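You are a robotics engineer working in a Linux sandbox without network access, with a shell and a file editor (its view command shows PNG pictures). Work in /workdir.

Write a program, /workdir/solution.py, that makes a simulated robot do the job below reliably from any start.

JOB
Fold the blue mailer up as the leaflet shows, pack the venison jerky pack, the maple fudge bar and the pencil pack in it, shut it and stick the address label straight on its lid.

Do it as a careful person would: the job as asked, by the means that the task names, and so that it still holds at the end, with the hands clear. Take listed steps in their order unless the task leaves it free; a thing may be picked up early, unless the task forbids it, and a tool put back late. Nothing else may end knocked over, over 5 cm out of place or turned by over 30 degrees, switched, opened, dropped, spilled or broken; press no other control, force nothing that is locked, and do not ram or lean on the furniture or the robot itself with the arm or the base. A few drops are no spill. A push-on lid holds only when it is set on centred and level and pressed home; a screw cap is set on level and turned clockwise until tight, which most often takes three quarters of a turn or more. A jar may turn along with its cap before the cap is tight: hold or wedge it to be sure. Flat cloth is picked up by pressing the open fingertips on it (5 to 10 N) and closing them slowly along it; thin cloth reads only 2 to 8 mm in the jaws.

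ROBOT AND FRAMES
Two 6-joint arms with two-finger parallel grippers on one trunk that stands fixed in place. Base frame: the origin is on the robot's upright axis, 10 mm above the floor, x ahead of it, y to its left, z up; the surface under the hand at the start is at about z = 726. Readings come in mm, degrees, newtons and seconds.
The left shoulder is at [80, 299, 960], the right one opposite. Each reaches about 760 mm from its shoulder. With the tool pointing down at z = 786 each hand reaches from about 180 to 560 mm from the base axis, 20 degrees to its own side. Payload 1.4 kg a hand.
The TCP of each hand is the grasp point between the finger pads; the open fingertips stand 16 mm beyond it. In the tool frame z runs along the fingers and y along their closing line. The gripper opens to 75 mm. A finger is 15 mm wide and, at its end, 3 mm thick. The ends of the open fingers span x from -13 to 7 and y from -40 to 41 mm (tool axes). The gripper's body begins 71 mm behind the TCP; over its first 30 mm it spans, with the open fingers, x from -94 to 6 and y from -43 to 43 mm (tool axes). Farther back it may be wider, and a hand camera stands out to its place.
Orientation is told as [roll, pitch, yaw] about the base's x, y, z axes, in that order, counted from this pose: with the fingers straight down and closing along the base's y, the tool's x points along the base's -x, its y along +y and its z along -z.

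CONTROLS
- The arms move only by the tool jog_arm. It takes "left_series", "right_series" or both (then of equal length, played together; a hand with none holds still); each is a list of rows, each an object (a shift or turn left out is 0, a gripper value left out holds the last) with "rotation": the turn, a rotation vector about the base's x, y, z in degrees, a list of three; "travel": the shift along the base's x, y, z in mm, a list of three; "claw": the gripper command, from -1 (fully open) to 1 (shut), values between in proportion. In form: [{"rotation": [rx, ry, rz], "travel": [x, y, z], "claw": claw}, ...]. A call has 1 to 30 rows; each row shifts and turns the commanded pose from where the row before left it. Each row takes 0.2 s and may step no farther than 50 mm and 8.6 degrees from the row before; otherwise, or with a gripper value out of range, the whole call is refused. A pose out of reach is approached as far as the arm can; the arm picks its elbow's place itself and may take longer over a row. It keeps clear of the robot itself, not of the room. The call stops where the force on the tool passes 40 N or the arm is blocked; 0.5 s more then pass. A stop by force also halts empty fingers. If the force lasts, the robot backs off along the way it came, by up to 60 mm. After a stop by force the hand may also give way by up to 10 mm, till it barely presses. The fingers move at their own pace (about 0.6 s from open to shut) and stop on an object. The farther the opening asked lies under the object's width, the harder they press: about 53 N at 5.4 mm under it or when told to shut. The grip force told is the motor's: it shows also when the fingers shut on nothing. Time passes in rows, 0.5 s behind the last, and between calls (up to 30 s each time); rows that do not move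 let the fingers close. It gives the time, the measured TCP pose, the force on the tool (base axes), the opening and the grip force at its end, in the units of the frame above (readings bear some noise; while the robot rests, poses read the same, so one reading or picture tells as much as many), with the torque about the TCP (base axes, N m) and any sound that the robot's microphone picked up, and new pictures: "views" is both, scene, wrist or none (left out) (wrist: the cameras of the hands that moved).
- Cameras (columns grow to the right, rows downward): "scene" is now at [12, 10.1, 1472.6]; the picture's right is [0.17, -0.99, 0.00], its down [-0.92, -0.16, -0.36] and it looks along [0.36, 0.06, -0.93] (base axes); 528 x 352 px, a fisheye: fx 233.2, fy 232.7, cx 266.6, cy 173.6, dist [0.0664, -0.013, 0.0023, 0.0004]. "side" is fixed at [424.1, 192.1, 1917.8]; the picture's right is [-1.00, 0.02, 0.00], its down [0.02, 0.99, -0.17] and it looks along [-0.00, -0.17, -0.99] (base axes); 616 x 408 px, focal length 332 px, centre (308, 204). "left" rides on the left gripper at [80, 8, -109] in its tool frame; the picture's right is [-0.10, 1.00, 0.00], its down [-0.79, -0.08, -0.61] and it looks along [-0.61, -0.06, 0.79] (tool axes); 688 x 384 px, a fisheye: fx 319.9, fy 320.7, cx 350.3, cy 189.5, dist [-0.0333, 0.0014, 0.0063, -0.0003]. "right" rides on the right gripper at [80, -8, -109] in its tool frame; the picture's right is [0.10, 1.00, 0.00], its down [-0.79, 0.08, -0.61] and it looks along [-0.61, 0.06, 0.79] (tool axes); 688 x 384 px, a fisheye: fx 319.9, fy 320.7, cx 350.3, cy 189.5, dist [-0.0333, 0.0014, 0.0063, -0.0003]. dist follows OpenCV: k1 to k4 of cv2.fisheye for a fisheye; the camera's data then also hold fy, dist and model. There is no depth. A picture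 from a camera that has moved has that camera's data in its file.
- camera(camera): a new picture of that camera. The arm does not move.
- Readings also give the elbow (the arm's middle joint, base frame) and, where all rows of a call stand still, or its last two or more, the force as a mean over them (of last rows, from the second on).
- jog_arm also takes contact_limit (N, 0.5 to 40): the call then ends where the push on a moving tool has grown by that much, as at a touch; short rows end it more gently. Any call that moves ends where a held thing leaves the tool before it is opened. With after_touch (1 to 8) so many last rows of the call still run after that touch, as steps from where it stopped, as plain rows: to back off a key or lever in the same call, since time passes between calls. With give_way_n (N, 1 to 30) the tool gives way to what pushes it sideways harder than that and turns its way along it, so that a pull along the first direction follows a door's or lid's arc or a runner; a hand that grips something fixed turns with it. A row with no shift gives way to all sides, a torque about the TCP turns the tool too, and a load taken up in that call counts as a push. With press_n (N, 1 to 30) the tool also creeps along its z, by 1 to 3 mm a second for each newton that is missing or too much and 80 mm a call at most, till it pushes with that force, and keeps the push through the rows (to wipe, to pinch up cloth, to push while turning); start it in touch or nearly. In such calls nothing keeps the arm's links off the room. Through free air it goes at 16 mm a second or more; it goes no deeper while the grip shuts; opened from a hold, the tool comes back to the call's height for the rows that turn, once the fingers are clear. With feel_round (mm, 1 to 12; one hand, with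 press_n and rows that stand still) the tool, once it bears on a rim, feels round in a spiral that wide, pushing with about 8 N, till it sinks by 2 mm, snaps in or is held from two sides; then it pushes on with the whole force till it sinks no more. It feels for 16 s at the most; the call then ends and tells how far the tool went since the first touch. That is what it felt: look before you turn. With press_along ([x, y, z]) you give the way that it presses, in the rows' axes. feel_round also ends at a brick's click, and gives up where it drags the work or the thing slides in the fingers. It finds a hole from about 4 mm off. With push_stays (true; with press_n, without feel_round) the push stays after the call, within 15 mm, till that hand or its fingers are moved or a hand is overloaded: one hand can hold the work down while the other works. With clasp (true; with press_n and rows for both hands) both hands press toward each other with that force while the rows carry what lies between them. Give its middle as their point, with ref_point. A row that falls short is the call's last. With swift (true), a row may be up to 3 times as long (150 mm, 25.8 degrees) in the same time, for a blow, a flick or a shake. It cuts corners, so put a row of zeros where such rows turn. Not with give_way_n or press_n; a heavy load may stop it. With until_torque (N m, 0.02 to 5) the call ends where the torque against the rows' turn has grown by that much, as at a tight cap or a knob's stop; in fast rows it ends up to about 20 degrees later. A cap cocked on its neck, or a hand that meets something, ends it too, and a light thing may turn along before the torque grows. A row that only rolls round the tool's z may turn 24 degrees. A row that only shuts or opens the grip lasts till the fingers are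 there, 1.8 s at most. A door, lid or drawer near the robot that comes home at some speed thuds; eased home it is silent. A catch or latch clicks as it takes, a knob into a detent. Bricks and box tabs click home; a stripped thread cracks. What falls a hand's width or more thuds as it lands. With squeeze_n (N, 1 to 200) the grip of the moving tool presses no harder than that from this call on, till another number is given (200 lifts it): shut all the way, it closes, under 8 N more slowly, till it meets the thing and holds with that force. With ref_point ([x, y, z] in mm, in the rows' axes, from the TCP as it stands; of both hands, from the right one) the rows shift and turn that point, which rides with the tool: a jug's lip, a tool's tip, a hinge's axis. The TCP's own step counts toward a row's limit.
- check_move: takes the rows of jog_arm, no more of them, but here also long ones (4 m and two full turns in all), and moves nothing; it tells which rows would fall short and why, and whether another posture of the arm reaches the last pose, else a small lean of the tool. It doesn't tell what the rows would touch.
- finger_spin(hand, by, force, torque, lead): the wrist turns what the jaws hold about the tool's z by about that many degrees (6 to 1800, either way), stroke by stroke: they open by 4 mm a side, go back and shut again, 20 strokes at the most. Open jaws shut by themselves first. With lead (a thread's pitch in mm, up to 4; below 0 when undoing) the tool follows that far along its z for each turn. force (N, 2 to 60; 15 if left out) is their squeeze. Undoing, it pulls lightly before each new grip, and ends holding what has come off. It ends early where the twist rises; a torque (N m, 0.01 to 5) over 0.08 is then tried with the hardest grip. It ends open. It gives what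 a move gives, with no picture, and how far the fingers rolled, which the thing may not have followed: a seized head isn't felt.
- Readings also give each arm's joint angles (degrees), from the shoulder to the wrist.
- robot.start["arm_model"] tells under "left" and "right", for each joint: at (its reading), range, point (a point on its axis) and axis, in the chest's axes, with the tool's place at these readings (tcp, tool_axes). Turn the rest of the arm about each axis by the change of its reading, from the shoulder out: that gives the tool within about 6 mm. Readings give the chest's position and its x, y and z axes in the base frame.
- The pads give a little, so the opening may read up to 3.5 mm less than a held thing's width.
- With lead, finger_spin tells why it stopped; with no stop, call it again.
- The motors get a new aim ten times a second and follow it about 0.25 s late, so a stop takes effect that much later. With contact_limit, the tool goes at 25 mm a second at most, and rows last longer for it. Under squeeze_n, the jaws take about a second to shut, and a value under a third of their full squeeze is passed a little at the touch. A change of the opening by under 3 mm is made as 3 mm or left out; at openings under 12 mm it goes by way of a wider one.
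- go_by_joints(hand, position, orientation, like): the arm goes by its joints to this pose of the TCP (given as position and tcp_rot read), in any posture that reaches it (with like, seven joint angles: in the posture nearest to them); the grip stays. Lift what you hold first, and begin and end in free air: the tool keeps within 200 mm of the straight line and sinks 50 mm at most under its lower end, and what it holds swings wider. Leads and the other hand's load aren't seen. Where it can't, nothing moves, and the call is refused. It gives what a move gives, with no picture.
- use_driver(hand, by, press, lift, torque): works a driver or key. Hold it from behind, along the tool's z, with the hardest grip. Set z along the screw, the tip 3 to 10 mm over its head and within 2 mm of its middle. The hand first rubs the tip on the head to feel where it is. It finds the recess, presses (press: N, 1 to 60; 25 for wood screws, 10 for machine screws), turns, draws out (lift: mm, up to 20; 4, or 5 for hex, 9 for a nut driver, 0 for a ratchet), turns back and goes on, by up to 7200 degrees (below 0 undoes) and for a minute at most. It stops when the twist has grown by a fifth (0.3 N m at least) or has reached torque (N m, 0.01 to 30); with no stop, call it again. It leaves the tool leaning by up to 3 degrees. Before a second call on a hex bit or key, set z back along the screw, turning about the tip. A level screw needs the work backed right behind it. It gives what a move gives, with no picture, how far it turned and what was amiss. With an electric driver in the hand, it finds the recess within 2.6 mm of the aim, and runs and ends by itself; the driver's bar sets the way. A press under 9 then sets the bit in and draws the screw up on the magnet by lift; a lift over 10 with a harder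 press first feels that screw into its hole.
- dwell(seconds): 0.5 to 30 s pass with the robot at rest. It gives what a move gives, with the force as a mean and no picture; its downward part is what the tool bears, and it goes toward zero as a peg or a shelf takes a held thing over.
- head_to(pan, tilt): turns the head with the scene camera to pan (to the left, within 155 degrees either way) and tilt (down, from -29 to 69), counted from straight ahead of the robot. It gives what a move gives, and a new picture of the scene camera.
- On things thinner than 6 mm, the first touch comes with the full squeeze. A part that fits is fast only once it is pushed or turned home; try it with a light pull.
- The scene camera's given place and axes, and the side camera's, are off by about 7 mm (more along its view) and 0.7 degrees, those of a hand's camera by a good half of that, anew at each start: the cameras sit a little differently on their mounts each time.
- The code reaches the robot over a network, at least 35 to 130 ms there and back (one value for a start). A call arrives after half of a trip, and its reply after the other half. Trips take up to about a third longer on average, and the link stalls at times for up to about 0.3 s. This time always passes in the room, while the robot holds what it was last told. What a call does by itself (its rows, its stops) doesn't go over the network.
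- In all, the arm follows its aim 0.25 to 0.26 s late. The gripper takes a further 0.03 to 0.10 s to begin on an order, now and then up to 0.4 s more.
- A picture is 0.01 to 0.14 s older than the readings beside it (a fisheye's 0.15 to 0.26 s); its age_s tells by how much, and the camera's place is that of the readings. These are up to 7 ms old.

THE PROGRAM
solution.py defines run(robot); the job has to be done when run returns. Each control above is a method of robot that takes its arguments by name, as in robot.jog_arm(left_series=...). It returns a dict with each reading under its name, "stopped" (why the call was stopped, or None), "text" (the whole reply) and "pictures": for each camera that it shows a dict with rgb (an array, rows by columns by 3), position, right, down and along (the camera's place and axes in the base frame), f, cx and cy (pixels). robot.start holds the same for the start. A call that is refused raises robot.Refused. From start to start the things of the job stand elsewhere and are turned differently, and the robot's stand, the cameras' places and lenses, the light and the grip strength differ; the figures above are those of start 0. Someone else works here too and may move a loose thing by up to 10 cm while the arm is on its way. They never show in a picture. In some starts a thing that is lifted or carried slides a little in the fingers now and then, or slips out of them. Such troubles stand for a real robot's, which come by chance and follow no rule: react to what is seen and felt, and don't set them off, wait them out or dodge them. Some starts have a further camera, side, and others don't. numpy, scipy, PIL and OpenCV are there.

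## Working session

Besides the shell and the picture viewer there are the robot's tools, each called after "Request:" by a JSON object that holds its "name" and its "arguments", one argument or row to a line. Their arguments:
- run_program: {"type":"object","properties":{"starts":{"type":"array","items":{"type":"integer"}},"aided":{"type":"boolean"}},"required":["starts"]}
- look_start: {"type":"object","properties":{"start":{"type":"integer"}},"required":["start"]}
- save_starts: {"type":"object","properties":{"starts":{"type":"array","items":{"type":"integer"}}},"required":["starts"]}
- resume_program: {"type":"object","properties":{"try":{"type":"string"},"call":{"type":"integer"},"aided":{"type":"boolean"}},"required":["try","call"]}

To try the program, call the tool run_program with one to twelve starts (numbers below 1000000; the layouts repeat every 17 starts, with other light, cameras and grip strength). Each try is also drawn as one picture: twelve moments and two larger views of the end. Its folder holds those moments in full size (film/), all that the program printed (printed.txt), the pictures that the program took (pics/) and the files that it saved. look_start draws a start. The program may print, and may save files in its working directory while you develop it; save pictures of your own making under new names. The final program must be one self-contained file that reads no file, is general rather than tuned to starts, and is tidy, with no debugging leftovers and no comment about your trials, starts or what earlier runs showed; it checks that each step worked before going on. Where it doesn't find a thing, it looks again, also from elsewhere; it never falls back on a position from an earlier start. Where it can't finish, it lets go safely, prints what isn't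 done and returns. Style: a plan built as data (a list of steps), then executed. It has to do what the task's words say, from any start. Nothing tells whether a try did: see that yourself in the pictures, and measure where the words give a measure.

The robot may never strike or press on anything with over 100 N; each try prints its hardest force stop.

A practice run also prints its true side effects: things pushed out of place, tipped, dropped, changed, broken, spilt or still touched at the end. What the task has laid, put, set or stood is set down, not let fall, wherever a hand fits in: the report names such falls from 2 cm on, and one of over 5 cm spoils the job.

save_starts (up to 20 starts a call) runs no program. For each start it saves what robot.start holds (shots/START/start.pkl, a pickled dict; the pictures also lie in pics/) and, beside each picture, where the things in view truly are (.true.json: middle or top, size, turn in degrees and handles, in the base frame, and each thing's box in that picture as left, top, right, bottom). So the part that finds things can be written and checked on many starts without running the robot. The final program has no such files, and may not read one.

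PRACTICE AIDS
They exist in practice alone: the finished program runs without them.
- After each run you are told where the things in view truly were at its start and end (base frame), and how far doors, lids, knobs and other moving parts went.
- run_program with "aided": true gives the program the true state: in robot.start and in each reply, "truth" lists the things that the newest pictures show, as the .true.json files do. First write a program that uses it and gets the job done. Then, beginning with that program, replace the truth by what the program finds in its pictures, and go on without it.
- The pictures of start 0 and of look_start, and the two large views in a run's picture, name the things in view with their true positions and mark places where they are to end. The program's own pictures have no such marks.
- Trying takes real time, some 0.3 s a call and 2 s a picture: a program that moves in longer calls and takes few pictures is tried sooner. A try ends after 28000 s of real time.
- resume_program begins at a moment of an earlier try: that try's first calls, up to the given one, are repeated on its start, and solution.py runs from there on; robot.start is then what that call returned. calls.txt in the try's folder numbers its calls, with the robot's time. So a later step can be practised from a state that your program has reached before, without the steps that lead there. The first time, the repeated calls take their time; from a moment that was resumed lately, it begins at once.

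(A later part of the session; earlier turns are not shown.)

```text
start 3006: the program ran to its end; ended at 920 s after 478 calls; force stops 0; side effects: none; picture: runs/098_start3006/film.png
truly, at the start (base frame, mm): blue mailer middle [354.0, -22.0, 735.0], turned -56.0 degrees; venison jerky pack middle [442.0, 288.0, 745.0], turned 19.0 degrees; blue mailer inside top [357.0, -20.0, 736.0], turned -56.0 degrees; maple fudge bar middle [419.0, 365.0, 745.0], turned 17.0 degrees; pencil pack middle [396.0, 442.0, 745.0], turned 15.0 degrees; address label middle [332.0, -450.0, 809.0], turned -92.0 degrees; blue mailer front wall middle [275.0, -75.0, 735.0], turned to 0.0 degrees (shut 90.0, open 0.0); blue mailer left front ear middle [208.0, 27.0, 735.0], turned to -0.0 degrees (shut 90.0, open 0.0); blue mailer left outer wall middle [279.0, 90.0, 735.0], turned to -0.0 degrees (shut 90.0, open 0.0); blue mailer left wall top middle [256.0, 123.0, 735.0], turned to 0.0 degrees (shut 90.0, open 0.0); blue mailer right front ear middle [343.0, -175.0, 735.0], turned to -0.0 degrees (shut 90.0, open 0.0); blue mailer back wall middle [433.0, 31.0, 735.0], turned to -0.0 degrees (shut 90.0, open 0.0); blue mailer left back ear middle [364.0, 131.0, 735.0], turned to 0.0 degrees (shut 90.0, open 0.0); blue mailer left inner wall middle [235.0, 156.0, 735.0], turned to 0.0 degrees (shut 90.0, open 0.0); blue mailer right outer wall middle [429.0, -134.0, 735.0], turned to -0.0 degrees (shut 90.0, open 0.0); blue mailer right wall top middle [451.0, -167.0, 735.0], turned to 0.0 degrees (shut 90.0, open 0.0)
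truly, at the end (base frame, mm): blue mailer middle [418.0, -13.0, 735.0], turned -88.0 degrees; venison jerky pack middle [425.0, -12.0, 744.0], turned -88.0 degrees; blue mailer inside top [422.0, -13.0, 736.0], turned -88.0 degrees; maple fudge bar middle [423.0, -13.0, 760.0], turned -88.0 degrees; pencil pack middle [424.0, -14.0, 776.0], turned -88.0 degrees; address label middle [417.0, -41.0, 807.0], turned -88.0 degrees; label feeder middle [373.0, -451.0, 771.0], turned -92.0 degrees; treat tray middle [419.0, 365.0, 738.0], turned 17.0 degrees; blue mailer left wall top middle [415.0, 82.0, 808.0], turned to 90.2 degrees (shut 90.0, open 0.0); blue mailer right wall top middle [421.0, -108.0, 808.0], turned to 90.3 degrees (shut 90.0, open 0.0); blue mailer left outer wall middle [415.0, 85.0, 772.0], turned to 89.6 degrees (shut 90.0, open 0.0); blue mailer left front ear middle [382.0, 81.0, 770.0], turned to 89.5 degrees (shut 90.0, open 0.0); blue mailer left lid wing middle [417.0, 74.0, 778.0], turned to 89.2 degrees (shut 90.0, open 0.0); blue mailer left inner wall middle [415.0, 78.0, 772.0], turned to 89.2 degrees (shut 90.0, open 0.0); blue mailer right outer wall middle [421.0, -112.0, 772.0], turned to 89.6 degrees (shut 90.0, open 0.0); blue mailer left back ear middle [447.0, 83.0, 770.0], turned to 89.5 degrees (shut 90.0, open 0.0)
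truly, parts that move: blue mailer front wall turns from 90 (shut) to 0 (open) degrees: 0 at the start, 0 to 148.3 on the way, 89.3 at the end; blue mailer left front ear turns from 90 (shut) to 0 (open) degrees: -0 at the start, -32.2 to 143.3 on the way, 89.5 at the end; blue mailer left outer wall turns from 90 (shut) to 0 (open) degrees: -0 at the start, -0 to 90.3 on the way, 89.6 at the end; blue mailer left wall top turns from 90 (shut) to 0 (open) degrees: 0 at the start, 0 to 93 on the way, 90.2 at the end; blue mailer right front ear turns from 90 (shut) to 0 (open) degrees: -0 at the start, -32.2 to 144.3 on the way, 89.5 at the end; blue mailer back wall turns from 90 (shut) to 0 (open) degrees: -0 at the start, -0 to 92 on the way, 91 at the end; blue mailer left back ear turns from 90 (shut) to 0 (open) degrees: 0 at the start, 0 to 148.7 on the way, 89.5 at the end; blue mailer left inner wall turns from 90 (shut) to 0 (open) degrees: 0 at the start, 0 to 111 on the way, 89.2 at the end

start 3007: the program ran to its end; ended at 912 s after 479 calls; force stops 0; side effects: none; picture: runs/098_start3007/film.png
truly, at the start (base frame, mm): blue mailer middle [423.0, -9.0, 740.0], turned -82.0 degrees; venison jerky pack middle [531.0, 293.0, 750.0], turned -62.0 degrees; blue mailer inside top [427.0, -9.0, 741.0], turned -82.0 degrees; maple fudge bar middle [603.0, 328.0, 750.0], turned -64.0 degrees; pencil pack middle [675.0, 363.0, 750.0], turned -66.0 degrees; address label middle [422.0, -466.0, 813.0], turned -98.0 degrees; blue mailer front wall middle [329.0, -23.0, 740.0], turned to 0.0 degrees (shut 90.0, open 0.0); blue mailer right front ear middle [347.0, -143.0, 740.0], turned to -0.0 degrees (shut 90.0, open 0.0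); blue mailer right outer wall middle [442.0, -143.0, 740.0], turned to -0.0 degrees (shut 90.0, open 0.0); blue mailer right wall top middle [447.0, -183.0, 740.0], turned to 0.0 degrees (shut 90.0, open 0.0); blue mailer left front ear middle [313.0, 98.0, 740.0], turned to -0.0 degrees (shut 90.0, open 0.0); blue mailer right inner wall middle [453.0, -222.0, 740.0], turned to 0.0 degrees (shut 90.0, open 0.0); blue mailer right back ear middle [533.0, -117.0, 740.0], turned to 0.0 degrees (shut 90.0, open 0.0); blue mailer back wall middle [518.0, 4.0, 740.0], turned to -0.0 degrees (shut 90.0, open 0.0); blue mailer left outer wall middle [404.0, 124.0, 740.0], turned to -0.0 degrees (shut 90.0, open 0.0); blue mailer left wall top middle [399.0, 164.0, 740.0], turned to 0.0 degrees (shut 90.0, open 0.0)
truly, at the end (base frame, mm): blue mailer middle [431.0, -5.0, 740.0], turned -87.0 degrees; venison jerky pack middle [439.0, -2.0, 749.0], turned -88.0 degrees; blue mailer inside top [435.0, -5.0, 741.0], turned -87.0 degrees; maple fudge bar middle [437.0, -4.0, 765.0], turned -88.0 degrees; pencil pack middle [439.0, -3.0, 781.0], turned -87.0 degrees; address label middle [427.0, -28.0, 812.0], turned -88.0 degrees; label feeder middle [462.0, -472.0, 776.0], turned -98.0 degrees; blue mailer left wall top middle [426.0, 90.0, 813.0], turned to 90.4 degrees (shut 90.0, open 0.0); blue mailer right wall top middle [435.0, -100.0, 813.0], turned to 91.8 degrees (shut 90.0, open 0.0); blue mailer left outer wall middle [426.0, 94.0, 777.0], turned to 89.6 degrees (shut 90.0, open 0.0); blue mailer right outer wall middle [435.0, -103.0, 777.0], turned to 89.6 degrees (shut 90.0, open 0.0); blue mailer right front ear middle [402.0, -101.0, 775.0], turned to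 89.5 degrees (shut 90.0, open 0.0); treat tray middle [603.0, 328.0, 743.0], turned -64.0 degrees; blue mailer left front ear middle [393.0, 89.0, 775.0], turned to 89.5 degrees (shut 90.0, open 0.0); blue mailer left lid wing middle [428.0, 83.0, 783.0], turned to 89.2 degrees (shut 90.0, open 0.0); blue mailer left inner wall middle [426.0, 86.0, 777.0], turned to 89.0 degrees (shut 90.0, open 0.0)
truly, parts that move: blue mailer front wall turns from 90 (shut) to 0 (open) degrees: 0 at the start, 0 to 147.5 on the way, 89.3 at the end; blue mailer right front ear turns from 90 (shut) to 0 (open) degrees: -0 at the start, -28.7 to 144.3 on the way, 89.5 at the end; blue mailer right outer wall turns from 90 (shut) to 0 (open) degrees: -0 at the start, -0 to 90.3 on the way, 89.6 at the end; blue mailer right wall top turns from 90 (shut) to 0 (open) degrees: 0 at the start, 0 to 99 on the way, 91.8 at the end; blue mailer left front ear turns from 90 (shut) to 0 (open) degrees: -0 at the start, -28.7 to 143.8 on the way, 89.5 at the end; blue mailer right inner wall turns from 90 (shut) to 0 (open) degrees: 0 at the start, 0 to 106.7 on the way, 87.6 at the end; blue mailer right back ear turns from 90 (shut) to 0 (open) degrees: 0 at the start, 0 to 148.7 on the way, 89.5 at the end; blue mailer back wall turns from 90 (shut) to 0 (open) degrees: -0 at the start, -0 to 91.7 on the way, 91 at the end
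pack the maple fudge bar: something is in the left hand's way

start 3008: the program ran to its end; ended at 1000 s after 508 calls; force stops 0; side effects: none; picture: runs/098_start3008/film.png
truly, at the start (base frame, mm): blue mailer middle [315.0, -69.0, 739.0], turned -73.0 degrees; venison jerky pack middle [536.0, 314.0, 750.0], turned 75.0 degrees; blue mailer inside top [319.0, -68.0, 741.0], turned -73.0 degrees; maple fudge bar middle [460.0, 337.0, 750.0], turned 73.0 degrees; pencil pack middle [383.0, 360.0, 750.0], turned 71.0 degrees; address label middle [352.0, -402.0, 813.0], turned -104.0 degrees; blue mailer front wall middle [224.0, -98.0, 739.0], turned to 0.0 degrees (shut 90.0, open 0.0); blue mailer left front ear middle [189.0, 19.0, 739.0], turned to -0.0 degrees (shut 90.0, open 0.0); blue mailer right front ear middle [261.0, -213.0, 739.0], turned to -0.0 degrees (shut 90.0, open 0.0); blue mailer left outer wall middle [275.0, 60.0, 739.0], turned to -0.0 degrees (shut 90.0, open 0.0); blue mailer right outer wall middle [355.0, -198.0, 739.0], turned to -0.0 degrees (shut 90.0, open 0.0); blue mailer back wall middle [406.0, -41.0, 739.0], turned to -0.0 degrees (shut 90.0, open 0.0); blue mailer left wall top middle [263.0, 98.0, 739.0], turned to 0.0 degrees (shut 90.0, open 0.0); blue mailer right wall top middle [367.0, -236.0, 739.0], turned to 0.0 degrees (shut 90.0, open 0.0); blue mailer left back ear middle [369.0, 75.0, 739.0], turned to 0.0 degrees (shut 90.0, open 0.0); blue mailer right back ear middle [441.0, -157.0, 739.0], turned to 0.0 degrees (shut 90.0, open 0.0)
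truly, at the end (base frame, mm): blue mailer middle [422.0, -5.0, 739.0], turned -86.0 degrees; venison jerky pack middle [430.0, -6.0, 749.0], turned -86.0 degrees; blue mailer inside top [426.0, -5.0, 741.0], turned -86.0 degrees; maple fudge bar middle [429.0, -8.0, 765.0], turned -86.0 degrees; pencil pack middle [428.0, -5.0, 781.0], turned -86.0 degrees; address label middle [420.0, -27.0, 812.0], turned -88.0 degrees; label feeder middle [391.0, -412.0, 775.0], turned -104.0 degrees; treat tray middle [460.0, 337.0, 742.0], turned 73.0 degrees; blue mailer left wall top middle [415.0, 90.0, 812.0], turned to 90.7 degrees (shut 90.0, open 0.0); blue mailer right wall top middle [428.0, -100.0, 812.0], turned to 91.8 degrees (shut 90.0, open 0.0); blue mailer left outer wall middle [415.0, 93.0, 776.0], turned to 89.6 degrees (shut 90.0, open 0.0); blue mailer right front ear middle [395.0, -102.0, 775.0], turned to 89.5 degrees (shut 90.0, open 0.0); blue mailer left front ear middle [383.0, 88.0, 775.0], turned to 89.5 degrees (shut 90.0, open 0.0); blue mailer right outer wall middle [428.0, -103.0, 776.0], turned to 89.6 degrees (shut 90.0, open 0.0); blue mailer left lid wing middle [417.0, 82.0, 783.0], turned to 89.2 degrees (shut 90.0, open 0.0); blue mailer left inner wall middle [416.0, 86.0, 776.0], turned to 88.8 degrees (shut 90.0, open 0.0)
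truly, parts that move: blue mailer front wall turns from 90 (shut) to 0 (open) degrees: 0 at the start, 0 to 149.4 on the way, 89.3 at the end; blue mailer left front ear turns from 90 (shut) to 0 (open) degrees: -0 at the start, -37.1 to 143.8 on the way, 89.5 at the end; blue mailer right front ear turns from 90 (shut) to 0 (open) degrees: -0 at the start, -37.1 to 143.5 on the way, 89.5 at the end; blue mailer left outer wall turns from 90 (shut) to 0 (open) degrees: -0 at the start, -0 to 90.3 on the way, 89.6 at the end; blue mailer right outer wall turns from 90 (shut) to 0 (open) degrees: -0 at the start, -0 to 90.3 on the way, 89.6 at the end; blue mailer back wall turns from 90 (shut) to 0 (open) degrees: -0 at the start, -0 to 91.1 on the way, 91 at the end; blue mailer left wall top turns from 90 (shut) to 0 (open) degrees: 0 at the start, 0 to 94.7 on the way, 90.7 at the end; blue mailer right wall top turns from 90 (shut) to 0 (open) degrees: 0 at the start, 0 to 99.2 on the way, 91.8 at the end
pack the maple fudge bar: the maple fudge bar is not where it was

start 3009: the program ran to its end; ended at 958 s after 501 calls; force stops 0; side effects: none; picture: runs/098_start3009/film.png
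truly, at the start (base frame, mm): blue mailer middle [344.0, 66.0, 746.0], turned -126.0 degrees; venison jerky pack middle [338.0, 408.0, 757.0], turned -72.0 degrees; blue mailer inside top [347.0, 64.0, 748.0], turned -126.0 degrees; maple fudge bar middle [415.0, 430.0, 757.0], turned -74.0 degrees; pencil pack middle [492.0, 452.0, 757.0], turned -76.0 degrees; address label middle [300.0, -380.0, 820.0], turned -94.0 degrees; label feeder middle [340.0, -383.0, 782.0], turned -94.0 degrees; treat tray middle [415.0, 430.0, 749.0], turned -74.0 degrees; blue mailer right lid wing middle [430.0, -137.0, 746.0], turned to 0.0 degrees (shut 90.0, open 0.0); blue mailer right inner wall middle [218.0, -107.0, 746.0], turned to 0.0 degrees (shut 90.0, open 0.0); blue mailer right back ear middle [349.0, -87.0, 746.0], turned to 0.0 degrees (shut 90.0, open 0.0); blue mailer right wall top middle [241.0, -76.0, 746.0], turned to 0.0 degrees (shut 90.0, open 0.0); blue mailer right outer wall middle [265.0, -43.0, 746.0], turned to -0.0 degrees (shut 90.0, open 0.0); blue mailer left front ear middle [338.0, 220.0, 746.0], turned to -0.0 degrees (shut 90.0, open 0.0); blue mailer lid middle [497.0, -44.0, 746.0], turned to -0.0 degrees (shut 90.0, open 0.0); blue mailer tuck flap middle [570.0, -97.0, 746.0], turned to -0.0 degrees (shut 90.0, open 0.0)
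truly, at the end (base frame, mm): blue mailer middle [418.0, -13.0, 746.0], turned -89.0 degrees; venison jerky pack middle [424.0, -9.0, 756.0], turned 91.0 degrees; blue mailer inside top [422.0, -13.0, 748.0], turned -89.0 degrees; maple fudge bar middle [425.0, -11.0, 772.0], turned 91.0 degrees; pencil pack middle [423.0, -10.0, 788.0], turned 91.0 degrees; address label middle [417.0, -36.0, 819.0], turned -91.0 degrees; label feeder middle [340.0, -383.0, 782.0], turned -94.0 degrees; treat tray middle [415.0, 430.0, 749.0], turned -74.0 degrees; blue mailer left wall top middle [416.0, 82.0, 819.0], turned to 91.1 degrees (shut 90.0, open 0.0); blue mailer right wall top middle [419.0, -108.0, 819.0], turned to 90.7 degrees (shut 90.0, open 0.0); blue mailer left outer wall middle [416.0, 85.0, 783.0], turned to 89.6 degrees (shut 90.0, open 0.0); blue mailer right outer wall middle [420.0, -112.0, 783.0], turned to 89.6 degrees (shut 90.0, open 0.0); blue mailer right front ear middle [387.0, -109.0, 782.0], turned to 89.5 degrees (shut 90.0, open 0.0); blue mailer left front ear middle [383.0, 81.0, 782.0], turned to 89.5 degrees (shut 90.0, open 0.0); blue mailer left lid wing middle [418.0, 74.0, 790.0], turned to 89.2 degrees (shut 90.0, open 0.0); blue mailer left inner wall middle [416.0, 78.0, 783.0], turned to 88.4 degrees (shut 90.0, open 0.0)
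truly, parts that move: blue mailer right lid wing turns from 90 (shut) to 0 (open) degrees: 0 at the start, 0 to 91.2 on the way, 89.2 at the end; blue mailer right inner wall turns from 90 (shut) to 0 (open) degrees: 0 at the start, 0 to 108.2 on the way, 88.8 at the end; blue mailer right back ear turns from 90 (shut) to 0 (open) degrees: 0 at the start, 0 to 146.2 on the way, 89.5 at the end; blue mailer right wall top turns from 90 (shut) to 0 (open) degrees: 0 at the start, 0 to 99.1 on the way, 90.7 at the end; blue mailer right outer wall turns from 90 (shut) to 0 (open) degrees: -0 at the start, -0 to 90.3 on the way, 89.6 at the end; blue mailer left front ear turns from 90 (shut) to 0 (open) degrees: -0 at the start, -44.7 to 143.6 on the way, 89.5 at the end; blue mailer lid turns from 90 (shut) to 0 (open) degrees: -0 at the start, -0.6 to 91.3 on the way, 91.3 at the end; blue mailer tuck flap turns from 90 (shut) to 0 (open) degrees: -0 at the start, -2 to 112.8 on the way, 88.3 at the end
lead the lid's wings into the box: the mailer is not where it was
lead the lid's wings into the box: the mailer is not where it was
lead the lid's wings into the box: the mailer is not where it was

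start 3010: the program ran to its end; ended at 1009 s after 510 calls; force stops 0; side effects: none; picture: runs/098_start3010/film.png
truly, at the start (base frame, mm): blue mailer middle [377.0, -14.0, 744.0], turned -138.0 degrees; venison jerky pack middle [362.0, 382.0, 754.0], turned -142.0 degrees; blue mailer inside top [380.0, -17.0, 745.0], turned -138.0 degrees; maple fudge bar middle [410.0, 317.0, 754.0], turned -144.0 degrees; pencil pack middle [457.0, 253.0, 754.0], turned -146.0 degrees; address label middle [345.0, -442.0, 817.0], turned -89.0 degrees; blue mailer right outer wall middle [277.0, -105.0, 744.0], turned to -0.0 degrees (shut 90.0, open 0.0); blue mailer right back ear middle [351.0, -166.0, 744.0], turned to 0.0 degrees (shut 90.0, open 0.0); blue mailer right wall top middle [248.0, -132.0, 744.0], turned to 0.0 degrees (shut 90.0, open 0.0); blue mailer right inner wall middle [219.0, -158.0, 744.0], turned to 0.0 degrees (shut 90.0, open 0.0); blue mailer right front ear middle [224.0, -26.0, 744.0], turned to -0.0 degrees (shut 90.0, open 0.0); blue mailer back wall middle [441.0, -85.0, 744.0], turned to -0.0 degrees (shut 90.0, open 0.0); blue mailer right lid wing middle [420.0, -231.0, 744.0], turned to 0.0 degrees (shut 90.0, open 0.0); blue mailer front wall middle [313.0, 56.0, 744.0], turned to 0.0 degrees (shut 90.0, open 0.0); blue mailer lid middle [505.0, -155.0, 744.0], turned to -0.0 degrees (shut 90.0, open 0.0); blue mailer left front ear middle [404.0, 137.0, 744.0], turned to -0.0 degrees (shut 90.0, open 0.0)
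truly, at the end (base frame, mm): blue mailer middle [425.0, 9.0, 744.0], turned -89.0 degrees; venison jerky pack middle [432.0, 10.0, 753.0], turned 92.0 degrees; blue mailer inside top [429.0, 10.0, 745.0], turned -89.0 degrees; maple fudge bar middle [432.0, 9.0, 769.0], turned 92.0 degrees; pencil pack middle [431.0, 8.0, 785.0], turned 92.0 degrees; address label middle [426.0, -16.0, 816.0], turned -90.0 degrees; treat tray middle [410.0, 317.0, 747.0], turned -144.0 degrees; label feeder middle [386.0, -442.0, 780.0], turned -89.0 degrees; blue mailer left wall top middle [423.0, 105.0, 817.0], turned to 93.3 degrees (shut 90.0, open 0.0); blue mailer right wall top middle [427.0, -86.0, 817.0], turned to 91.5 degrees (shut 90.0, open 0.0); blue mailer left outer wall middle [423.0, 108.0, 780.0], turned to 89.6 degrees (shut 90.0, open 0.0); blue mailer left front ear middle [390.0, 104.0, 779.0], turned to 89.5 degrees (shut 90.0, open 0.0); blue mailer right outer wall middle [427.0, -89.0, 780.0], turned to 89.6 degrees (shut 90.0, open 0.0); blue mailer right front ear middle [394.0, -86.0, 779.0], turned to 89.5 degrees (shut 90.0, open 0.0); blue mailer left lid wing middle [425.0, 97.0, 787.0], turned to 89.1 degrees (shut 90.0, open 0.0); blue mailer left inner wall middle [423.0, 101.0, 780.0], turned to 86.2 degrees (shut 90.0, open 0.0)
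truly, parts that move: blue mailer right outer wall turns from 90 (shut) to 0 (open) degrees: -0 at the start, -0 to 90.3 on the way, 89.6 at the end; blue mailer right back ear turns from 90 (shut) to 0 (open) degrees: 0 at the start, 0 to 148 on the way, 89.5 at the end; blue mailer right wall top turns from 90 (shut) to 0 (open) degrees: 0 at the start, -0.1 to 99.2 on the way, 91.5 at the end; blue mailer right inner wall turns from 90 (shut) to 0 (open) degrees: 0 at the start, 0 to 102.1 on the way, 87.9 at the end; blue mailer right front ear turns from 90 (shut) to 0 (open) degrees: -0 at the start, -27.9 to 143.1 on the way, 89.5 at the end; blue mailer back wall turns from 90 (shut) to 0 (open) degrees: -0 at the start, -0 to 91.5 on the way, 91 at the end; blue mailer right lid wing turns from 90 (shut) to 0 (open) degrees: 0 at the start, 0 to 91.8 on the way, 89.2 at the end; blue mailer front wall turns from 90 (shut) to 0 (open) degrees: 0 at the start, 0 to 147.3 on the way, 89.3 at the end

start 3011: the program ran to its end; ended at 1059 s after 554 calls; force stops 0; side effects: pencil pack was let fall 2 cm into its place; picture: runs/098_start3011/film.png
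truly, at the start (base frame, mm): blue mailer middle [453.0, -109.0, 745.0], turned -42.0 degrees; venison jerky pack middle [606.0, 253.0, 756.0], turned 99.0 degrees; blue mailer inside top [456.0, -106.0, 747.0], turned -42.0 degrees; maple fudge bar middle [527.0, 243.0, 756.0], turned 97.0 degrees; pencil pack middle [448.0, 234.0, 756.0], turned 95.0 degrees; address label middle [404.0, -452.0, 819.0], turned -102.0 degrees; label feeder middle [444.0, -460.0, 781.0], turned -102.0 degrees; treat tray middle [527.0, 243.0, 748.0], turned 97.0 degrees; blue mailer right front ear middle [479.0, -260.0, 745.0], turned to -0.0 degrees (shut 90.0, open 0.0); blue mailer front wall middle [389.0, -179.0, 745.0], turned to 0.0 degrees (shut 90.0, open 0.0)
truly, at the end (base frame, mm): blue mailer middle [419.0, -30.0, 745.0], turned -92.0 degrees; venison jerky pack middle [425.0, -27.0, 755.0], turned 88.0 degrees; blue mailer inside top [423.0, -30.0, 747.0], turned -92.0 degrees; maple fudge bar middle [426.0, -27.0, 771.0], turned -92.0 degrees; pencil pack middle [423.0, -7.0, 787.0], turned 93.0 degrees; address label middle [414.0, -54.0, 817.0], turned -93.0 degrees; label feeder middle [444.0, -460.0, 781.0], turned -102.0 degrees; treat tray middle [543.0, 239.0, 748.0], turned 102.0 degrees; blue mailer left wall top middle [423.0, 65.0, 818.0], turned to 90.8 degrees (shut 90.0, open 0.0); blue mailer right wall top middle [416.0, -125.0, 818.0], turned to 89.9 degrees (shut 90.0, open 0.0); blue mailer left outer wall middle [423.0, 68.0, 782.0], turned to 89.6 degrees (shut 90.0, open 0.0); blue mailer left front ear middle [390.0, 66.0, 781.0], turned to 89.5 degrees (shut 90.0, open 0.0); blue mailer right outer wall middle [416.0, -129.0, 782.0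], turned to 89.6 degrees (shut 90.0, open 0.0); blue mailer right front ear middle [383.0, -124.0, 781.0], turned to 89.5 degrees (shut 90.0, open 0.0); blue mailer left lid wing middle [424.0, 57.0, 789.0], turned to 89.2 degrees (shut 90.0, open 0.0); blue mailer left inner wall middle [423.0, 61.0, 782.0], turned to 88.7 degrees (shut 90.0, open 0.0)
truly, parts that move: blue mailer right front ear turns from 90 (shut) to 0 (open) degrees: -0 at the start, -15.9 to 144.8 on the way, 89.5 at the end; blue mailer front wall turns from 90 (shut) to 0 (open) degrees: 0 at the start, 0 to 142.4 on the way, 89.3 at the end; blue mailer left back ear turns from 90 (shut) to 0 (open) degrees: 0 at the start, 0 to 148.4 on the way, 89.5 at the end; blue mailer left outer wall turns from 90 (shut) to 0 (open) degrees: -0 at the start, -0 to 90.3 on the way, 89.6 at the end; blue mailer left wall top turns from 90 (shut) to 0 (open) degrees: 0 at the start, 0 to 94.8 on the way, 90.8 at the end; blue mailer left lid wing turns from 90 (shut) to 0 (open) degrees: 0 at the start, -2.9 to 92.9 on the way, 89.2 at the end; blue mailer left inner wall turns from 90 (shut) to 0 (open) degrees: 0 at the start, 0 to 111.9 on the way, 88.7 at the end; blue mailer back wall turns from 90 (shut) to 0 (open) degrees: -0 at the start, -0 to 92.3 on the way, 91 at the end
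pack the pencil pack: the left hand does not hold the pencil pack
pack the pencil pack: the left hand does not hold the pencil pack
```

```bash
cd /workdir && md5sum solution.py /tmp/solution_final_v1.py && for n in $(seq 3000 3011); do echo "== $n: $(cat runs/098_start$n/printed.txt | tr '\n' '|')"; done; ls runs/098_start3011 runs/098_start3011/film; ls runs/098_start3011/pics | wc -l
```

```text
9705fab6c5ca4cb74f6f3d6343858ebb  solution.py
9705fab6c5ca4cb74f6f3d6343858ebb  /tmp/solution_final_v1.py
== 3000: 
== 3001: 
== 3002: 
== 3003: 
== 3004: 
== 3005: 
== 3006: 
== 3007: pack the maple fudge bar: something is in the left hand's way|
== 3008: pack the maple fudge bar: the maple fudge bar is not where it was|
== 3009: lead the lid's wings into the box: the mailer is not where it was|lead the lid's wings into the box: the mailer is not where it was|lead the lid's wings into the box: the mailer is not where it was|
== 3010: 
== 3011: pack the pencil pack: the left hand does not hold the pencil pack|pack the pencil pack: the left hand does not hold the pencil pack|
runs/098_start3011:
calls.txt
film
film.png
pics
printed.txt
solution.py

runs/098_start3011/film:
00_0s.png
01_59s.png
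02_112s.png
03_212s.png
04_371s.png
05_505s.png
06_573s.png
07_712s.png
08_798s.png
09_921s.png
10_998s.png
11_1059s.png
338
```

View /workdir/runs/098_start3011/film.png

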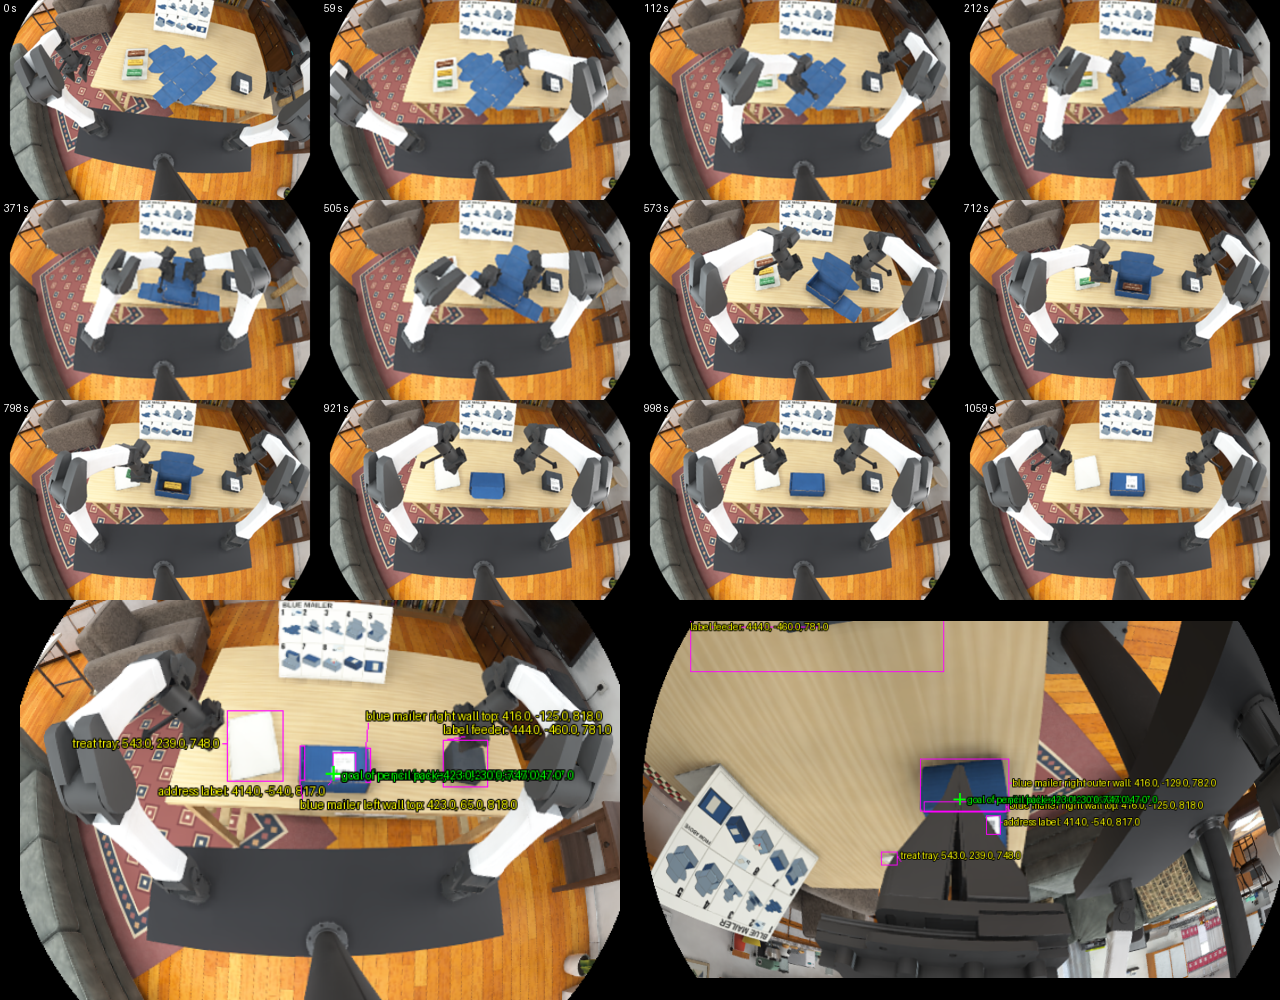

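```bash
cd /workdir && cat > /tmp/ends.py <<'E'
import sys,glob,cv2,numpy as np
run=sys.argv[1]
tiles=[]
for d in sorted(glob.glob(f'/workdir/runs/{run}_start*')):
    f=sorted(glob.glob(d+'/pics/*_scene.png'))[-1]
    im=cv2.imread(f); h,w=im.shape[:2]
    hsv=cv2.cvtColor(im,cv2.COLOR_BGR2HSV)
    m=((hsv[...,0]>98)&(hsv[...,0]<118)&(hsv[...,1]>110)&(hsv[...,2]>50)).astype(np.uint8)
    m[:80]=0;m[260:]=0;m[:,:150]=0;m[:,400:]=0
    n,l,st,c=cv2.connectedComponentsWithStats(m); k=1+np.argmax(st[1:,4]); x,y=int(st[k,0]+st[k,2]/2),int(st[k,1]+st[k,3]/2)
    t=cv2.resize(im[y-40:y+40,x-55:x+55],None,fx=3,fy=3,interpolation=cv2.INTER_CUBIC)
    cv2.putText(t,d.split('start')[-1],(4,16),0,0.55,(0,0,255),2); tiles.append(t)
while len(tiles)%4: tiles.append(np.zeros_like(tiles[0]))
cv2.imwrite('/workdir/v/ends.png',np.vstack([np.hstack(tiles[i:i+4]) for i in range(0,len(tiles),4)]))
E
./py /tmp/ends.py 098; head -3 runs/098_start3011/calls.txt | cut -c1-300; awk '{print substr($0,1,170)}' runs/098_start3011/calls.txt | sed -n 385,450p
```

```text
1 1.1 s head_to
2 3.9 s jog_arm
3 6.7 s jog_arm
385 752.6 s jog_arm
386 754.7 s jog_arm
387 756.9 s jog_arm
388 756.9 s camera
389 757.0 s camera
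390 757.0 s camera
391 758.6 s jog_arm
392 760.6 s jog_arm
393 760.6 s camera
394 762.4 s jog_arm
395 762.5 s camera
396 764.2 s jog_arm
397 767.3 s jog_arm
398 768.2 s jog_arm
399 770.2 s jog_arm
400 771.9 s jog_arm
401 772.0 s camera
402 772.0 s camera
403 775.0 s jog_arm
404 775.9 s jog_arm
405 777.1 s jog_arm
406 778.2 s jog_arm
407 780.4 s jog_arm
408 782.6 s jog_arm
409 782.6 s camera
410 782.7 s camera
411 782.7 s camera
412 784.1 s jog_arm
413 787.6 s jog_arm
414 787.6 s camera
415 787.7 s camera
416 790.2 s jog_arm
417 792.3 s jog_arm
418 793.2 s jog_arm
419 795.2 s jog_arm
420 797.4 s jog_arm
421 797.5 s camera
422 797.5 s camera
423 799.6 s jog_arm
424 801.2 s jog_arm
425 802.3 s jog_arm
426 803.9 s jog_arm
427 805.4 s jog_arm
428 807.5 s jog_arm
429 809.7 s jog_arm
430 809.8 s camera
431 809.8 s camera
432 809.9 s camera
433 811.3 s jog_arm
434 819.9 s jog_arm
435 824.4 s jog_arm
436 824.4 s camera
437 824.5 s camera
438 826.0 s jog_arm
439 827.2 s jog_arm
440 828.1 s jog_arm
441 832.5 s jog_arm
442 835.9 s jog_arm
443 839.2 s jog_arm
444 839.2 s camera
445 839.3 s camera
446 839.4 s camera
447 840.7 s jog_arm
448 843.1 s jog_arm
449 845.2 s jog_arm
450 846.0 s go_by_joints
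```

View /workdir/v/ends.png

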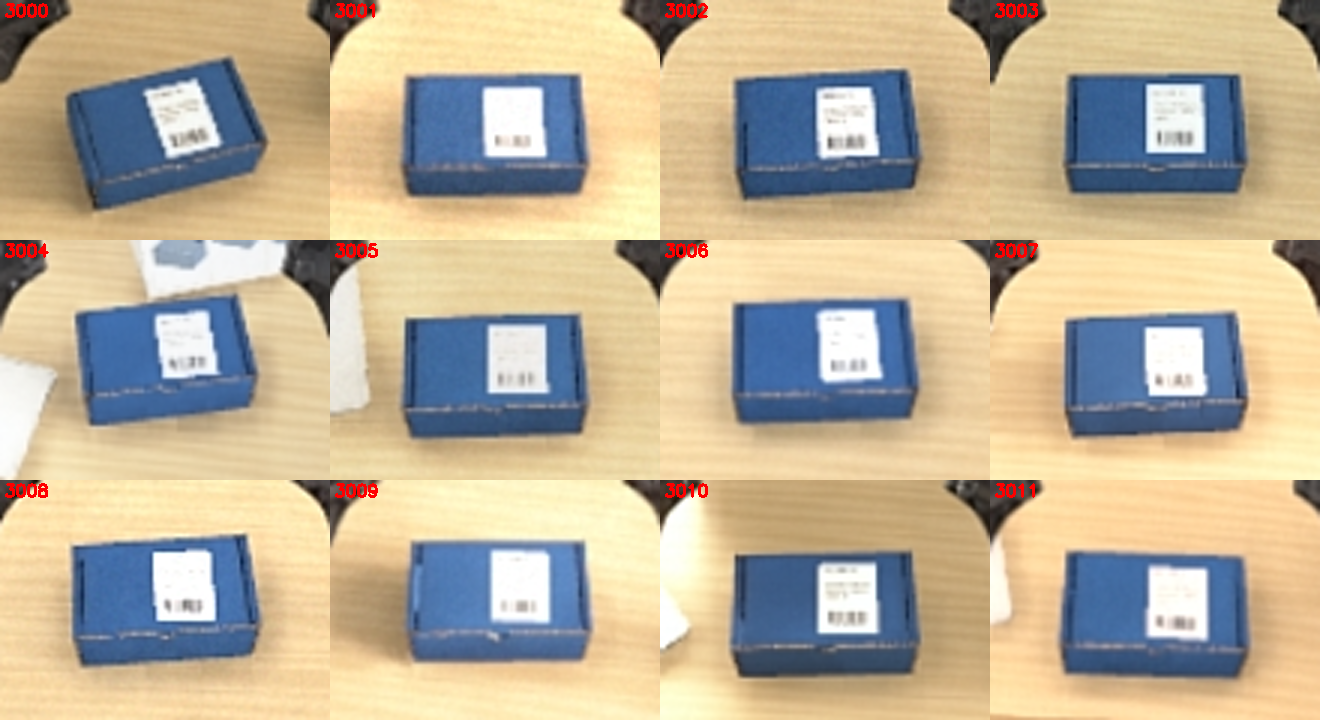

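```bash
cd /workdir && cat show.py; ls runs/098_start3011/pics | grep png | awk -F_ '$1>=385 && $1<=450' | tr '\n' ' '; ls runs/098_start3011/pics | grep png | tail -70 | tr '\n' ' '; grep -n "def pack_in" -A75 src/f_plan.py | head -150
```

```text
"""show.py RUN_N cols scale [-e] calls... (a-b ranges, optional :lrs)"""
from t0 import *
run='/workdir/runs/'+sys.argv[1].replace('_','_start'); ims=[]; edges='-e' in sys.argv
for sp in sys.argv[4:]:
    if sp=='-e': continue
    if '_' in sp: run='/workdir/runs/'+sp.replace('_','_start'); continue
    k,_,cs=sp.partition(':'); a,_,b=k.partition('-')
    for f in sorted(glob.glob(run+'/p*.pkl')):
        n=int(f.split('/')[-1][1:-6])
        if int(a)<=n<=int(b or a) and f[-5] in (cs or 'lrs'):
            B,v=pic(f); im=draw(B,v) if edges else v.picture['rgb'][:,:,::-1].copy()
            im=cv2.rotate(im,1) if v.side else cv2.resize(im[50:242,92:436],(688,384),interpolation=cv2.INTER_CUBIC)
            cv2.putText(im,'%d%s'%(n,f[-5]),(4,30),0,1,(0,255,255),2); ims.append(im)
mont(ims,int(sys.argv[2]),float(sys.argv[3]))
385_left.png 386_scene.png 387_right.png 390_left.png 392_left.png 399_right.png 400_scene.png 408_left.png 409_scene.png 410_right.png 413_left.png 415_left.png 426_left.png 427_scene.png 428_right.png 431_left.png 433_left.png 439_right.png 440_scene.png 447_left.png 448_scene.png 449_right.png 338_right.png 342_left.png 343_right.png 363_left.png 364_scene.png 365_right.png 368_left.png 370_left.png 376_right.png 377_scene.png 385_left.png 386_scene.png 387_right.png 390_left.png 392_left.png 399_right.png 400_scene.png 408_left.png 409_scene.png 410_right.png 413_left.png 415_left.png 426_left.png 427_scene.png 428_right.png 431_left.png 433_left.png 439_right.png 440_scene.png 447_left.png 448_scene.png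 449_right.png 452_right.png 453_scene.png 459_right.png 460_scene.png 468_left.png 469_scene.png 470_right.png 474_left.png 475_right.png 482_left.png 483_scene.png 484_right.png 489_left.png 490_right.png 506_left.png 507_scene.png 508_right.png 512_left.png 513_right.png 523_left.png 524_scene.png 525_right.png 529_left.png 530_right.png 540_left.png 541_scene.png 542_right.png 546_left.png 547_right.png 560_left.png 561_scene.png 562_right.png 565_right.png 567_right.png 575_left.png 591_left.png 592_scene.png 593_right.png 313:def pack_in(pack, job):
314-    if job.taken:
315-        return lay_in(job.taken.thing, job.taken.aim, job)
316-    for some, view in itertools.product(PACKS, job.views or ()):
317-        if some not in job.facts and view.side == HEAD and len(places := showing_inside(some, view, job)):
318-            return lay_anew(some, places, job)
319-    if pack not in job.places:
320-        return [look_for(pack)]
321-    frame, width = job.places[pack], pack.size[1]
322-    side = nearer_hand(frame)
323-    aim, spare = job.easiest(
324-        [Aim(side, (4 + abs(front) / 3) * UP, rot_z(flip) @ hold_rot(side * 90, front, side * along), width + 22, TIP)
325-         for front in (0, 5, -5, 10, -10) for along in (10, 20) for flip in (0, 180)], frame)
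326-    toward = np.sign(frame.to_local(shoulder(side))[1])
327-    far = spare < 6 and norm((frame.origin - shoulder(side))[:2]) > 520
328-    for other in [other for other in PACKS if other != pack and other in job.places and other not in job.facts]:
329-        half = np.divide(other.size, 2)
330-        u, v, _ = frame.to_local(job.places[other].to_base(lattice(-half, half, 8))).T
331-        if (crowding := v[(abs(u) < 18) & (abs(v) < width / 2 + 15)]).size:
332-            return slide(pack, [0, 0, 9], -35 * np.sign(crowding.mean()), job)
333-        if far and np.any((abs(u) < 60) & (abs(v - 70 * toward) < 50)):
334-            return pack_in(other, job)
335-    if far or frame.origin[2] > job.belief.table + TRAY_HEIGHT:  # the same push tips over one that stands on edge
336-        return slide(pack, [0, -toward * (width / 2 + 12), 7], 88 * toward, job)
337-    return [*approach(pack, aim, frame, 30), go(backed(aim, 25, rows=2), aim._replace(pace=7), frame=frame),
338-            arrived(side, -UP, 5 if job.attempts < 3 else 20), take(pack, aim, frame, 6, grip_widths(pack)),
339-            go(backed(aim, 25, jaws=0, pace=7), backed(aim, 110, jaws=0), frame=frame),
340-            *lay_in(pack, aim, job)]
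341-
342-
343-def is_packed(pack, job):
344-    """Note the packs that were set down and show inside the box; the next one laid in will hide them.
345-    One that has slipped in counts only when it cannot be picked up again."""
346-    for some in PACKS:
347-        settled = not job.taken and (some in job.set_down or job.attempts > 5)
348-        if settled and any(len(showing_inside(some, view, job)) for view in job.views):
349-            job.facts.add(some)
350-    return pack in job.facts
351-
352-
353-LID_HINGE = np.array([0, 59, 74.5])
354-
355-
356-def on_lid(u, lid, radius, above=0.0):
357-    return swing(LID_HINGE + [u, 0, 0], UP, [0, -1, 0])(lid, radius, above)
358-
359-
360-def on_tuck(lid, tuck, radius, above=0.0):
361-    return swing(on_lid(0, lid, 114.5), UP, [0, -1, 0])(lid + tuck, radius, above)
362-
363-
364-def at_tuck(place, lean=15, **more):
365-    """The corner of the shut right fingertip, at a place beside the thumb notch."""
366-    return Aim(RIGHT, np.add(place, [30, 0, 0]), hold_rot(90, lean, 30), 0, CORNER, **more)
367-
368-
369-def at_wing(side, fold, lid, out=48, high=66, **more):
370-    place = swing([side * 87, 0, high], [side, 0, 0], [0, -1, 0])(fold, out)
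371-    return Aim(side, LID_HINGE + rot_x(lid) @ place, rot_x(lid) @ rot_z(side * (90 - fold)) @ hold_rot(0, 29), point=TIP, **more)
372-
373-
374-def leave_wing(side):
375-    return go(at_wing(side, 92, 45, jaws=12, rows=3), at_wing(side, 92, 45, 50, 100), Aim(side, [side * 125, -40, 115]),
376-              Aim(side, [side * 190, -30, 165], hold_rot(side * 20, 30)))
377-
378-
379-def lower_lid(job):
380-    """Fold both wings and lead them into the box.  The right hand then takes over
381-    at the tuck flap and holds the lid down till its crease has set."""
382-    lid, folds = min(job.belief.angle("lid"), 45), {side: job.belief.angle(("wing", side)) for side in SIDES}
383-
384-    def wings(share, lid, **more):
385-        return [at_wing(side, now + share * (92 - now), lid, **more) for side, now in folds.items()]
386-
387-    def pressing(lid, above=2, **more):
388-        return at_tuck(on_tuck(lid, 0, 38 if job.belief.angle("tuck") < 12 else -10, above), **more)
```

```bash
cd /workdir && cat > /tmp/pp.py <<'E'
import sys,cv2,numpy as np
d='/workdir/runs/'+sys.argv[1].replace('_','_start')+'/pics/'
cols=int(sys.argv[2]); tiles=[]
for n in sys.argv[3:]:
    im=cv2.imread(d+n+'.png')
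    im=cv2.resize(im[70:204,130:370] if 'scene' in n else im,(430,240),interpolation=cv2.INTER_CUBIC if 'scene' in n else cv2.INTER_AREA)
    cv2.putText(im,n,(4,16),0,0.55,(0,0,255),2); tiles.append(im)
while len(tiles)%cols: tiles.append(np.zeros_like(tiles[0]))
cv2.imwrite('/workdir/v/a.png',np.vstack([np.hstack(tiles[i:i+cols]) for i in range(0,len(tiles),cols)]))
E
./py /tmp/pp.py 098_3011 3 409_scene 413_left 415_left 427_scene 431_left 433_left 439_right 440_scene 448_scene; grep -n "def lay_in" -A28 src/f_plan.py; grep -n "^def take" -A32 src/f_plan.py;  grep -n "^def holds" -A14 src/f_plan.py; grep -n "^def grip_widths" -A5 src/f_plan.py
```

```text
282:def lay_in(pack, aim, job):
283-    """Bring the pack in low over a side wall and put it on the stack, with the wrist leaning away from the open lid."""
284-    side = aim.side
285-    laid = Aim(side, np.array([0, 7, stack_height(job) + aim.at[2] + 5]),
286-               hold_rot(side * 90, 12, side * np.arcsin(abs(aim.rot[0, 2])) / RAD), point=TIP)
287-    still_held = holds(side, grip_widths(pack), f"the {pack.name}")
288-    return [fly(laid._replace(at=np.array([side * 190, -25, 118])), load=[(x, 0, 12, 24) for x in (-40, 0, 40)], room=18),
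289-            still_held, peek(-side, HEAD), go(laid._replace(at=np.array([0, 3, 118]))), still_held,
290-            go(raised(laid, 12, pace=15)), still_held, go(laid._replace(pace=4)),
291-            release(Aim(side, jaws=pack.size[1] + 9, rows=4)), go(backed(laid, 20, pace=8), backed(laid, 120 - laid.at[2]))]
292-
293-
294-def showing_inside(pack, view, job):
295-    """The places in the mailer's frame at which the pack shows on top of the stack, if enough of it does."""
296-    frame, (length, width, height) = job.belief.frame, pack.size
297-    colour, shown = view.from_above(pack_colour(view, pack), job.belief.table + stack_height(job) + height)
298-    places = frame.to_local(MAP[(colour > 0) & shown & region(frame, [-86, -55], [86, 55])])[:, :2]
299-    return places if len(places) * MAP_PITCH ** 2 > 0.3 * length * width else places[:0]
300-
301-
302-def lay_anew(pack, places, job):
303-    """Pick up a pack that has slipped into the box, and set it down properly."""
304-    u, v = np.clip(cv2.minAreaRect(np.float32(places))[0], [-45, -4], [45, 10])
305-    side, mailer = RIGHT if u > 10 else LEFT, job.belief.frame
306-    aim, foot = Aim(side, 4 * UP, hold_rot(side * 90, 10 + 0.4 * v, side * 10), point=TIP), np.array([u, v, stack_height(job)])
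307-    found = aim._replace(at=foot + aim.at)
308-    return [fly(raised(found, 110, jaws=pack.size[1] + 20)), peek(-side, HEAD), go(raised(found, 40), found._replace(pace=7)),
309-            take(pack, aim, Frame(mailer.to_base(foot), mailer.yaw), 6, grip_widths(pack)),
310-            go(raised(found, 25, pace=7), raised(found, 125 - foot[2])), *lay_in(pack, aim, job)]
143:def take_crank(side, angle, lean):
144-    return [fly(crank(side, angle, lean, 55, jaws=34, point=TIP)), peek(side),
145-            go(crank(side, angle, lean, pace=15)), grip([side], 200, ONE_CARD, "the back ear")]
146-
147-
148-def at_wall(side, u, z, lean=None, jaws=None, v=-4, **more):
149-    """A hand in the middle of a side wall, its wrist leaning outward."""
150-    return Aim(side, np.array([side * u, v, z]), None if lean is None else rot_y(side * lean) @ hold_rot(0, 30), jaws, **more)
151-
152-
153-def has_clicked(job):
154-    return job.clicks >= 2
155-
156-
157-def is_seated(side, job):
158-    return has_clicked(job) and ("pressed home", side) in job.facts
159-
160-
161-def seat_tabs(side):
162-    """Squeeze the inner wall's foot over its slots, ease the grip, and press on the wall's top with the palm."""
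163-    def pressing(force):
164-        return go(Aim(side, jaws=15), Aim(side, point=PALM, push=down(force)), pause(side, 0.8), Aim(side, push=NO_PUSH),
165-                  squeeze_n=200)
166-
167-    def seating(lean, force):
168-        return [go(at_wall(side, 91, 16, 0, 18, point=TIP, pace=10), pause(side, 0.2), at_wall(side, 95, 14, 0, 0),
169-                   pause(side, 0.6), at_wall(side, 96, 14, lean, rows=3), pause(side, 0.6)),
170-                go(at_wall(side, 98, 9, rows=2), Aim(side, point=PALM, push=down(force)), pause(side, 1.6),
171-                   Aim(side, push=down(4)), squeeze_n=5),
172-                pressing(force)]
173-
174-    return [until(has_clicked, seating(-4, 22), seating(-6, 27), seating(-2, 30), seating(-5, 30)),
175-            go(at_wall(side, 96, 9, -3, 18, v=2, point=TIP, rows=3)), pressing(20), note(("pressed home", side))]
278:def grip_widths(pack):
279-    return pack.size[1] - 8, pack.size[1] + 8
280-
281-
282-def lay_in(pack, aim, job):
283-    """Bring the pack in low over a side wall and put it on the stack, with the wrist leaning away from the open lid."""
```

View /workdir/v/a.png

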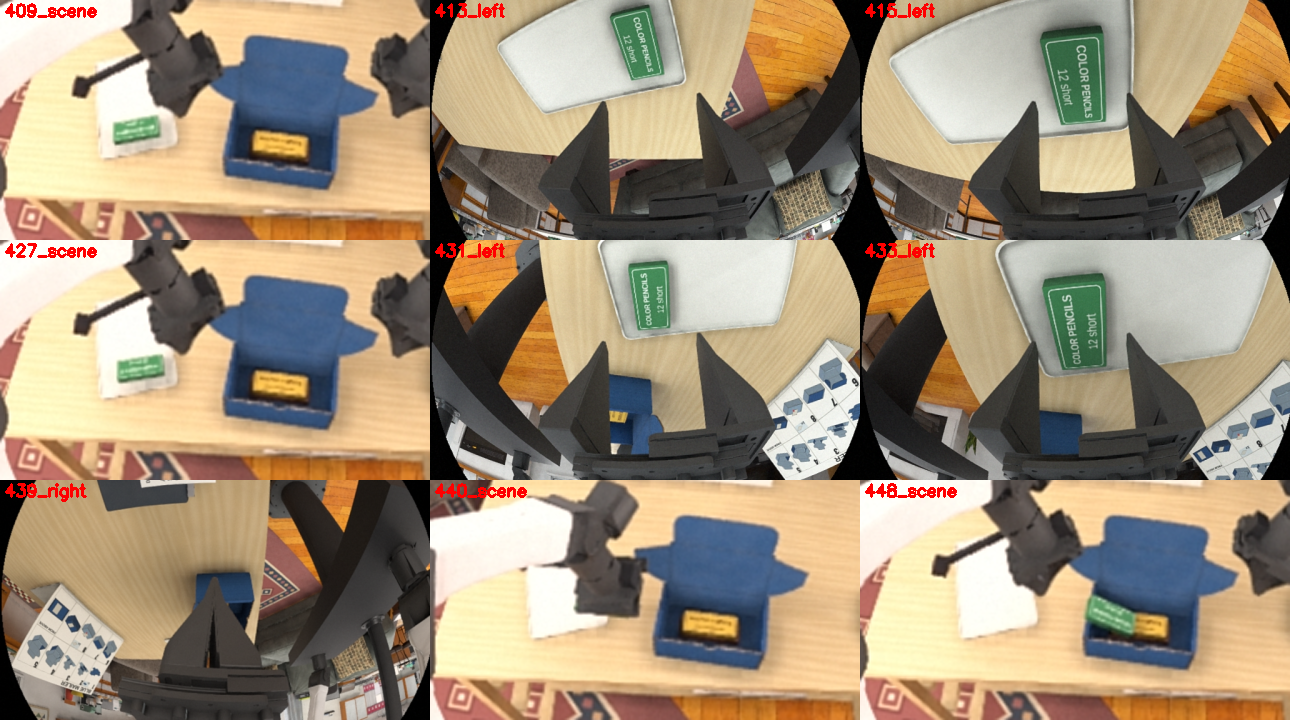

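```bash
cd /workdir && ./py /tmp/pp.py 098_3011 3 447_left 449_right 453_scene 459_right 460_scene 468_left 469_scene 470_right 474_left; grep -n "^def take\b\|^def take(\|^def holds\|def take(\|def holds(" src/*.py
```

```text
src/e_job.py:425:    def holds(self, side, widths, what):
src/e_job.py:440:    def take(self, thing, aim, frame, squeeze, widths):
```

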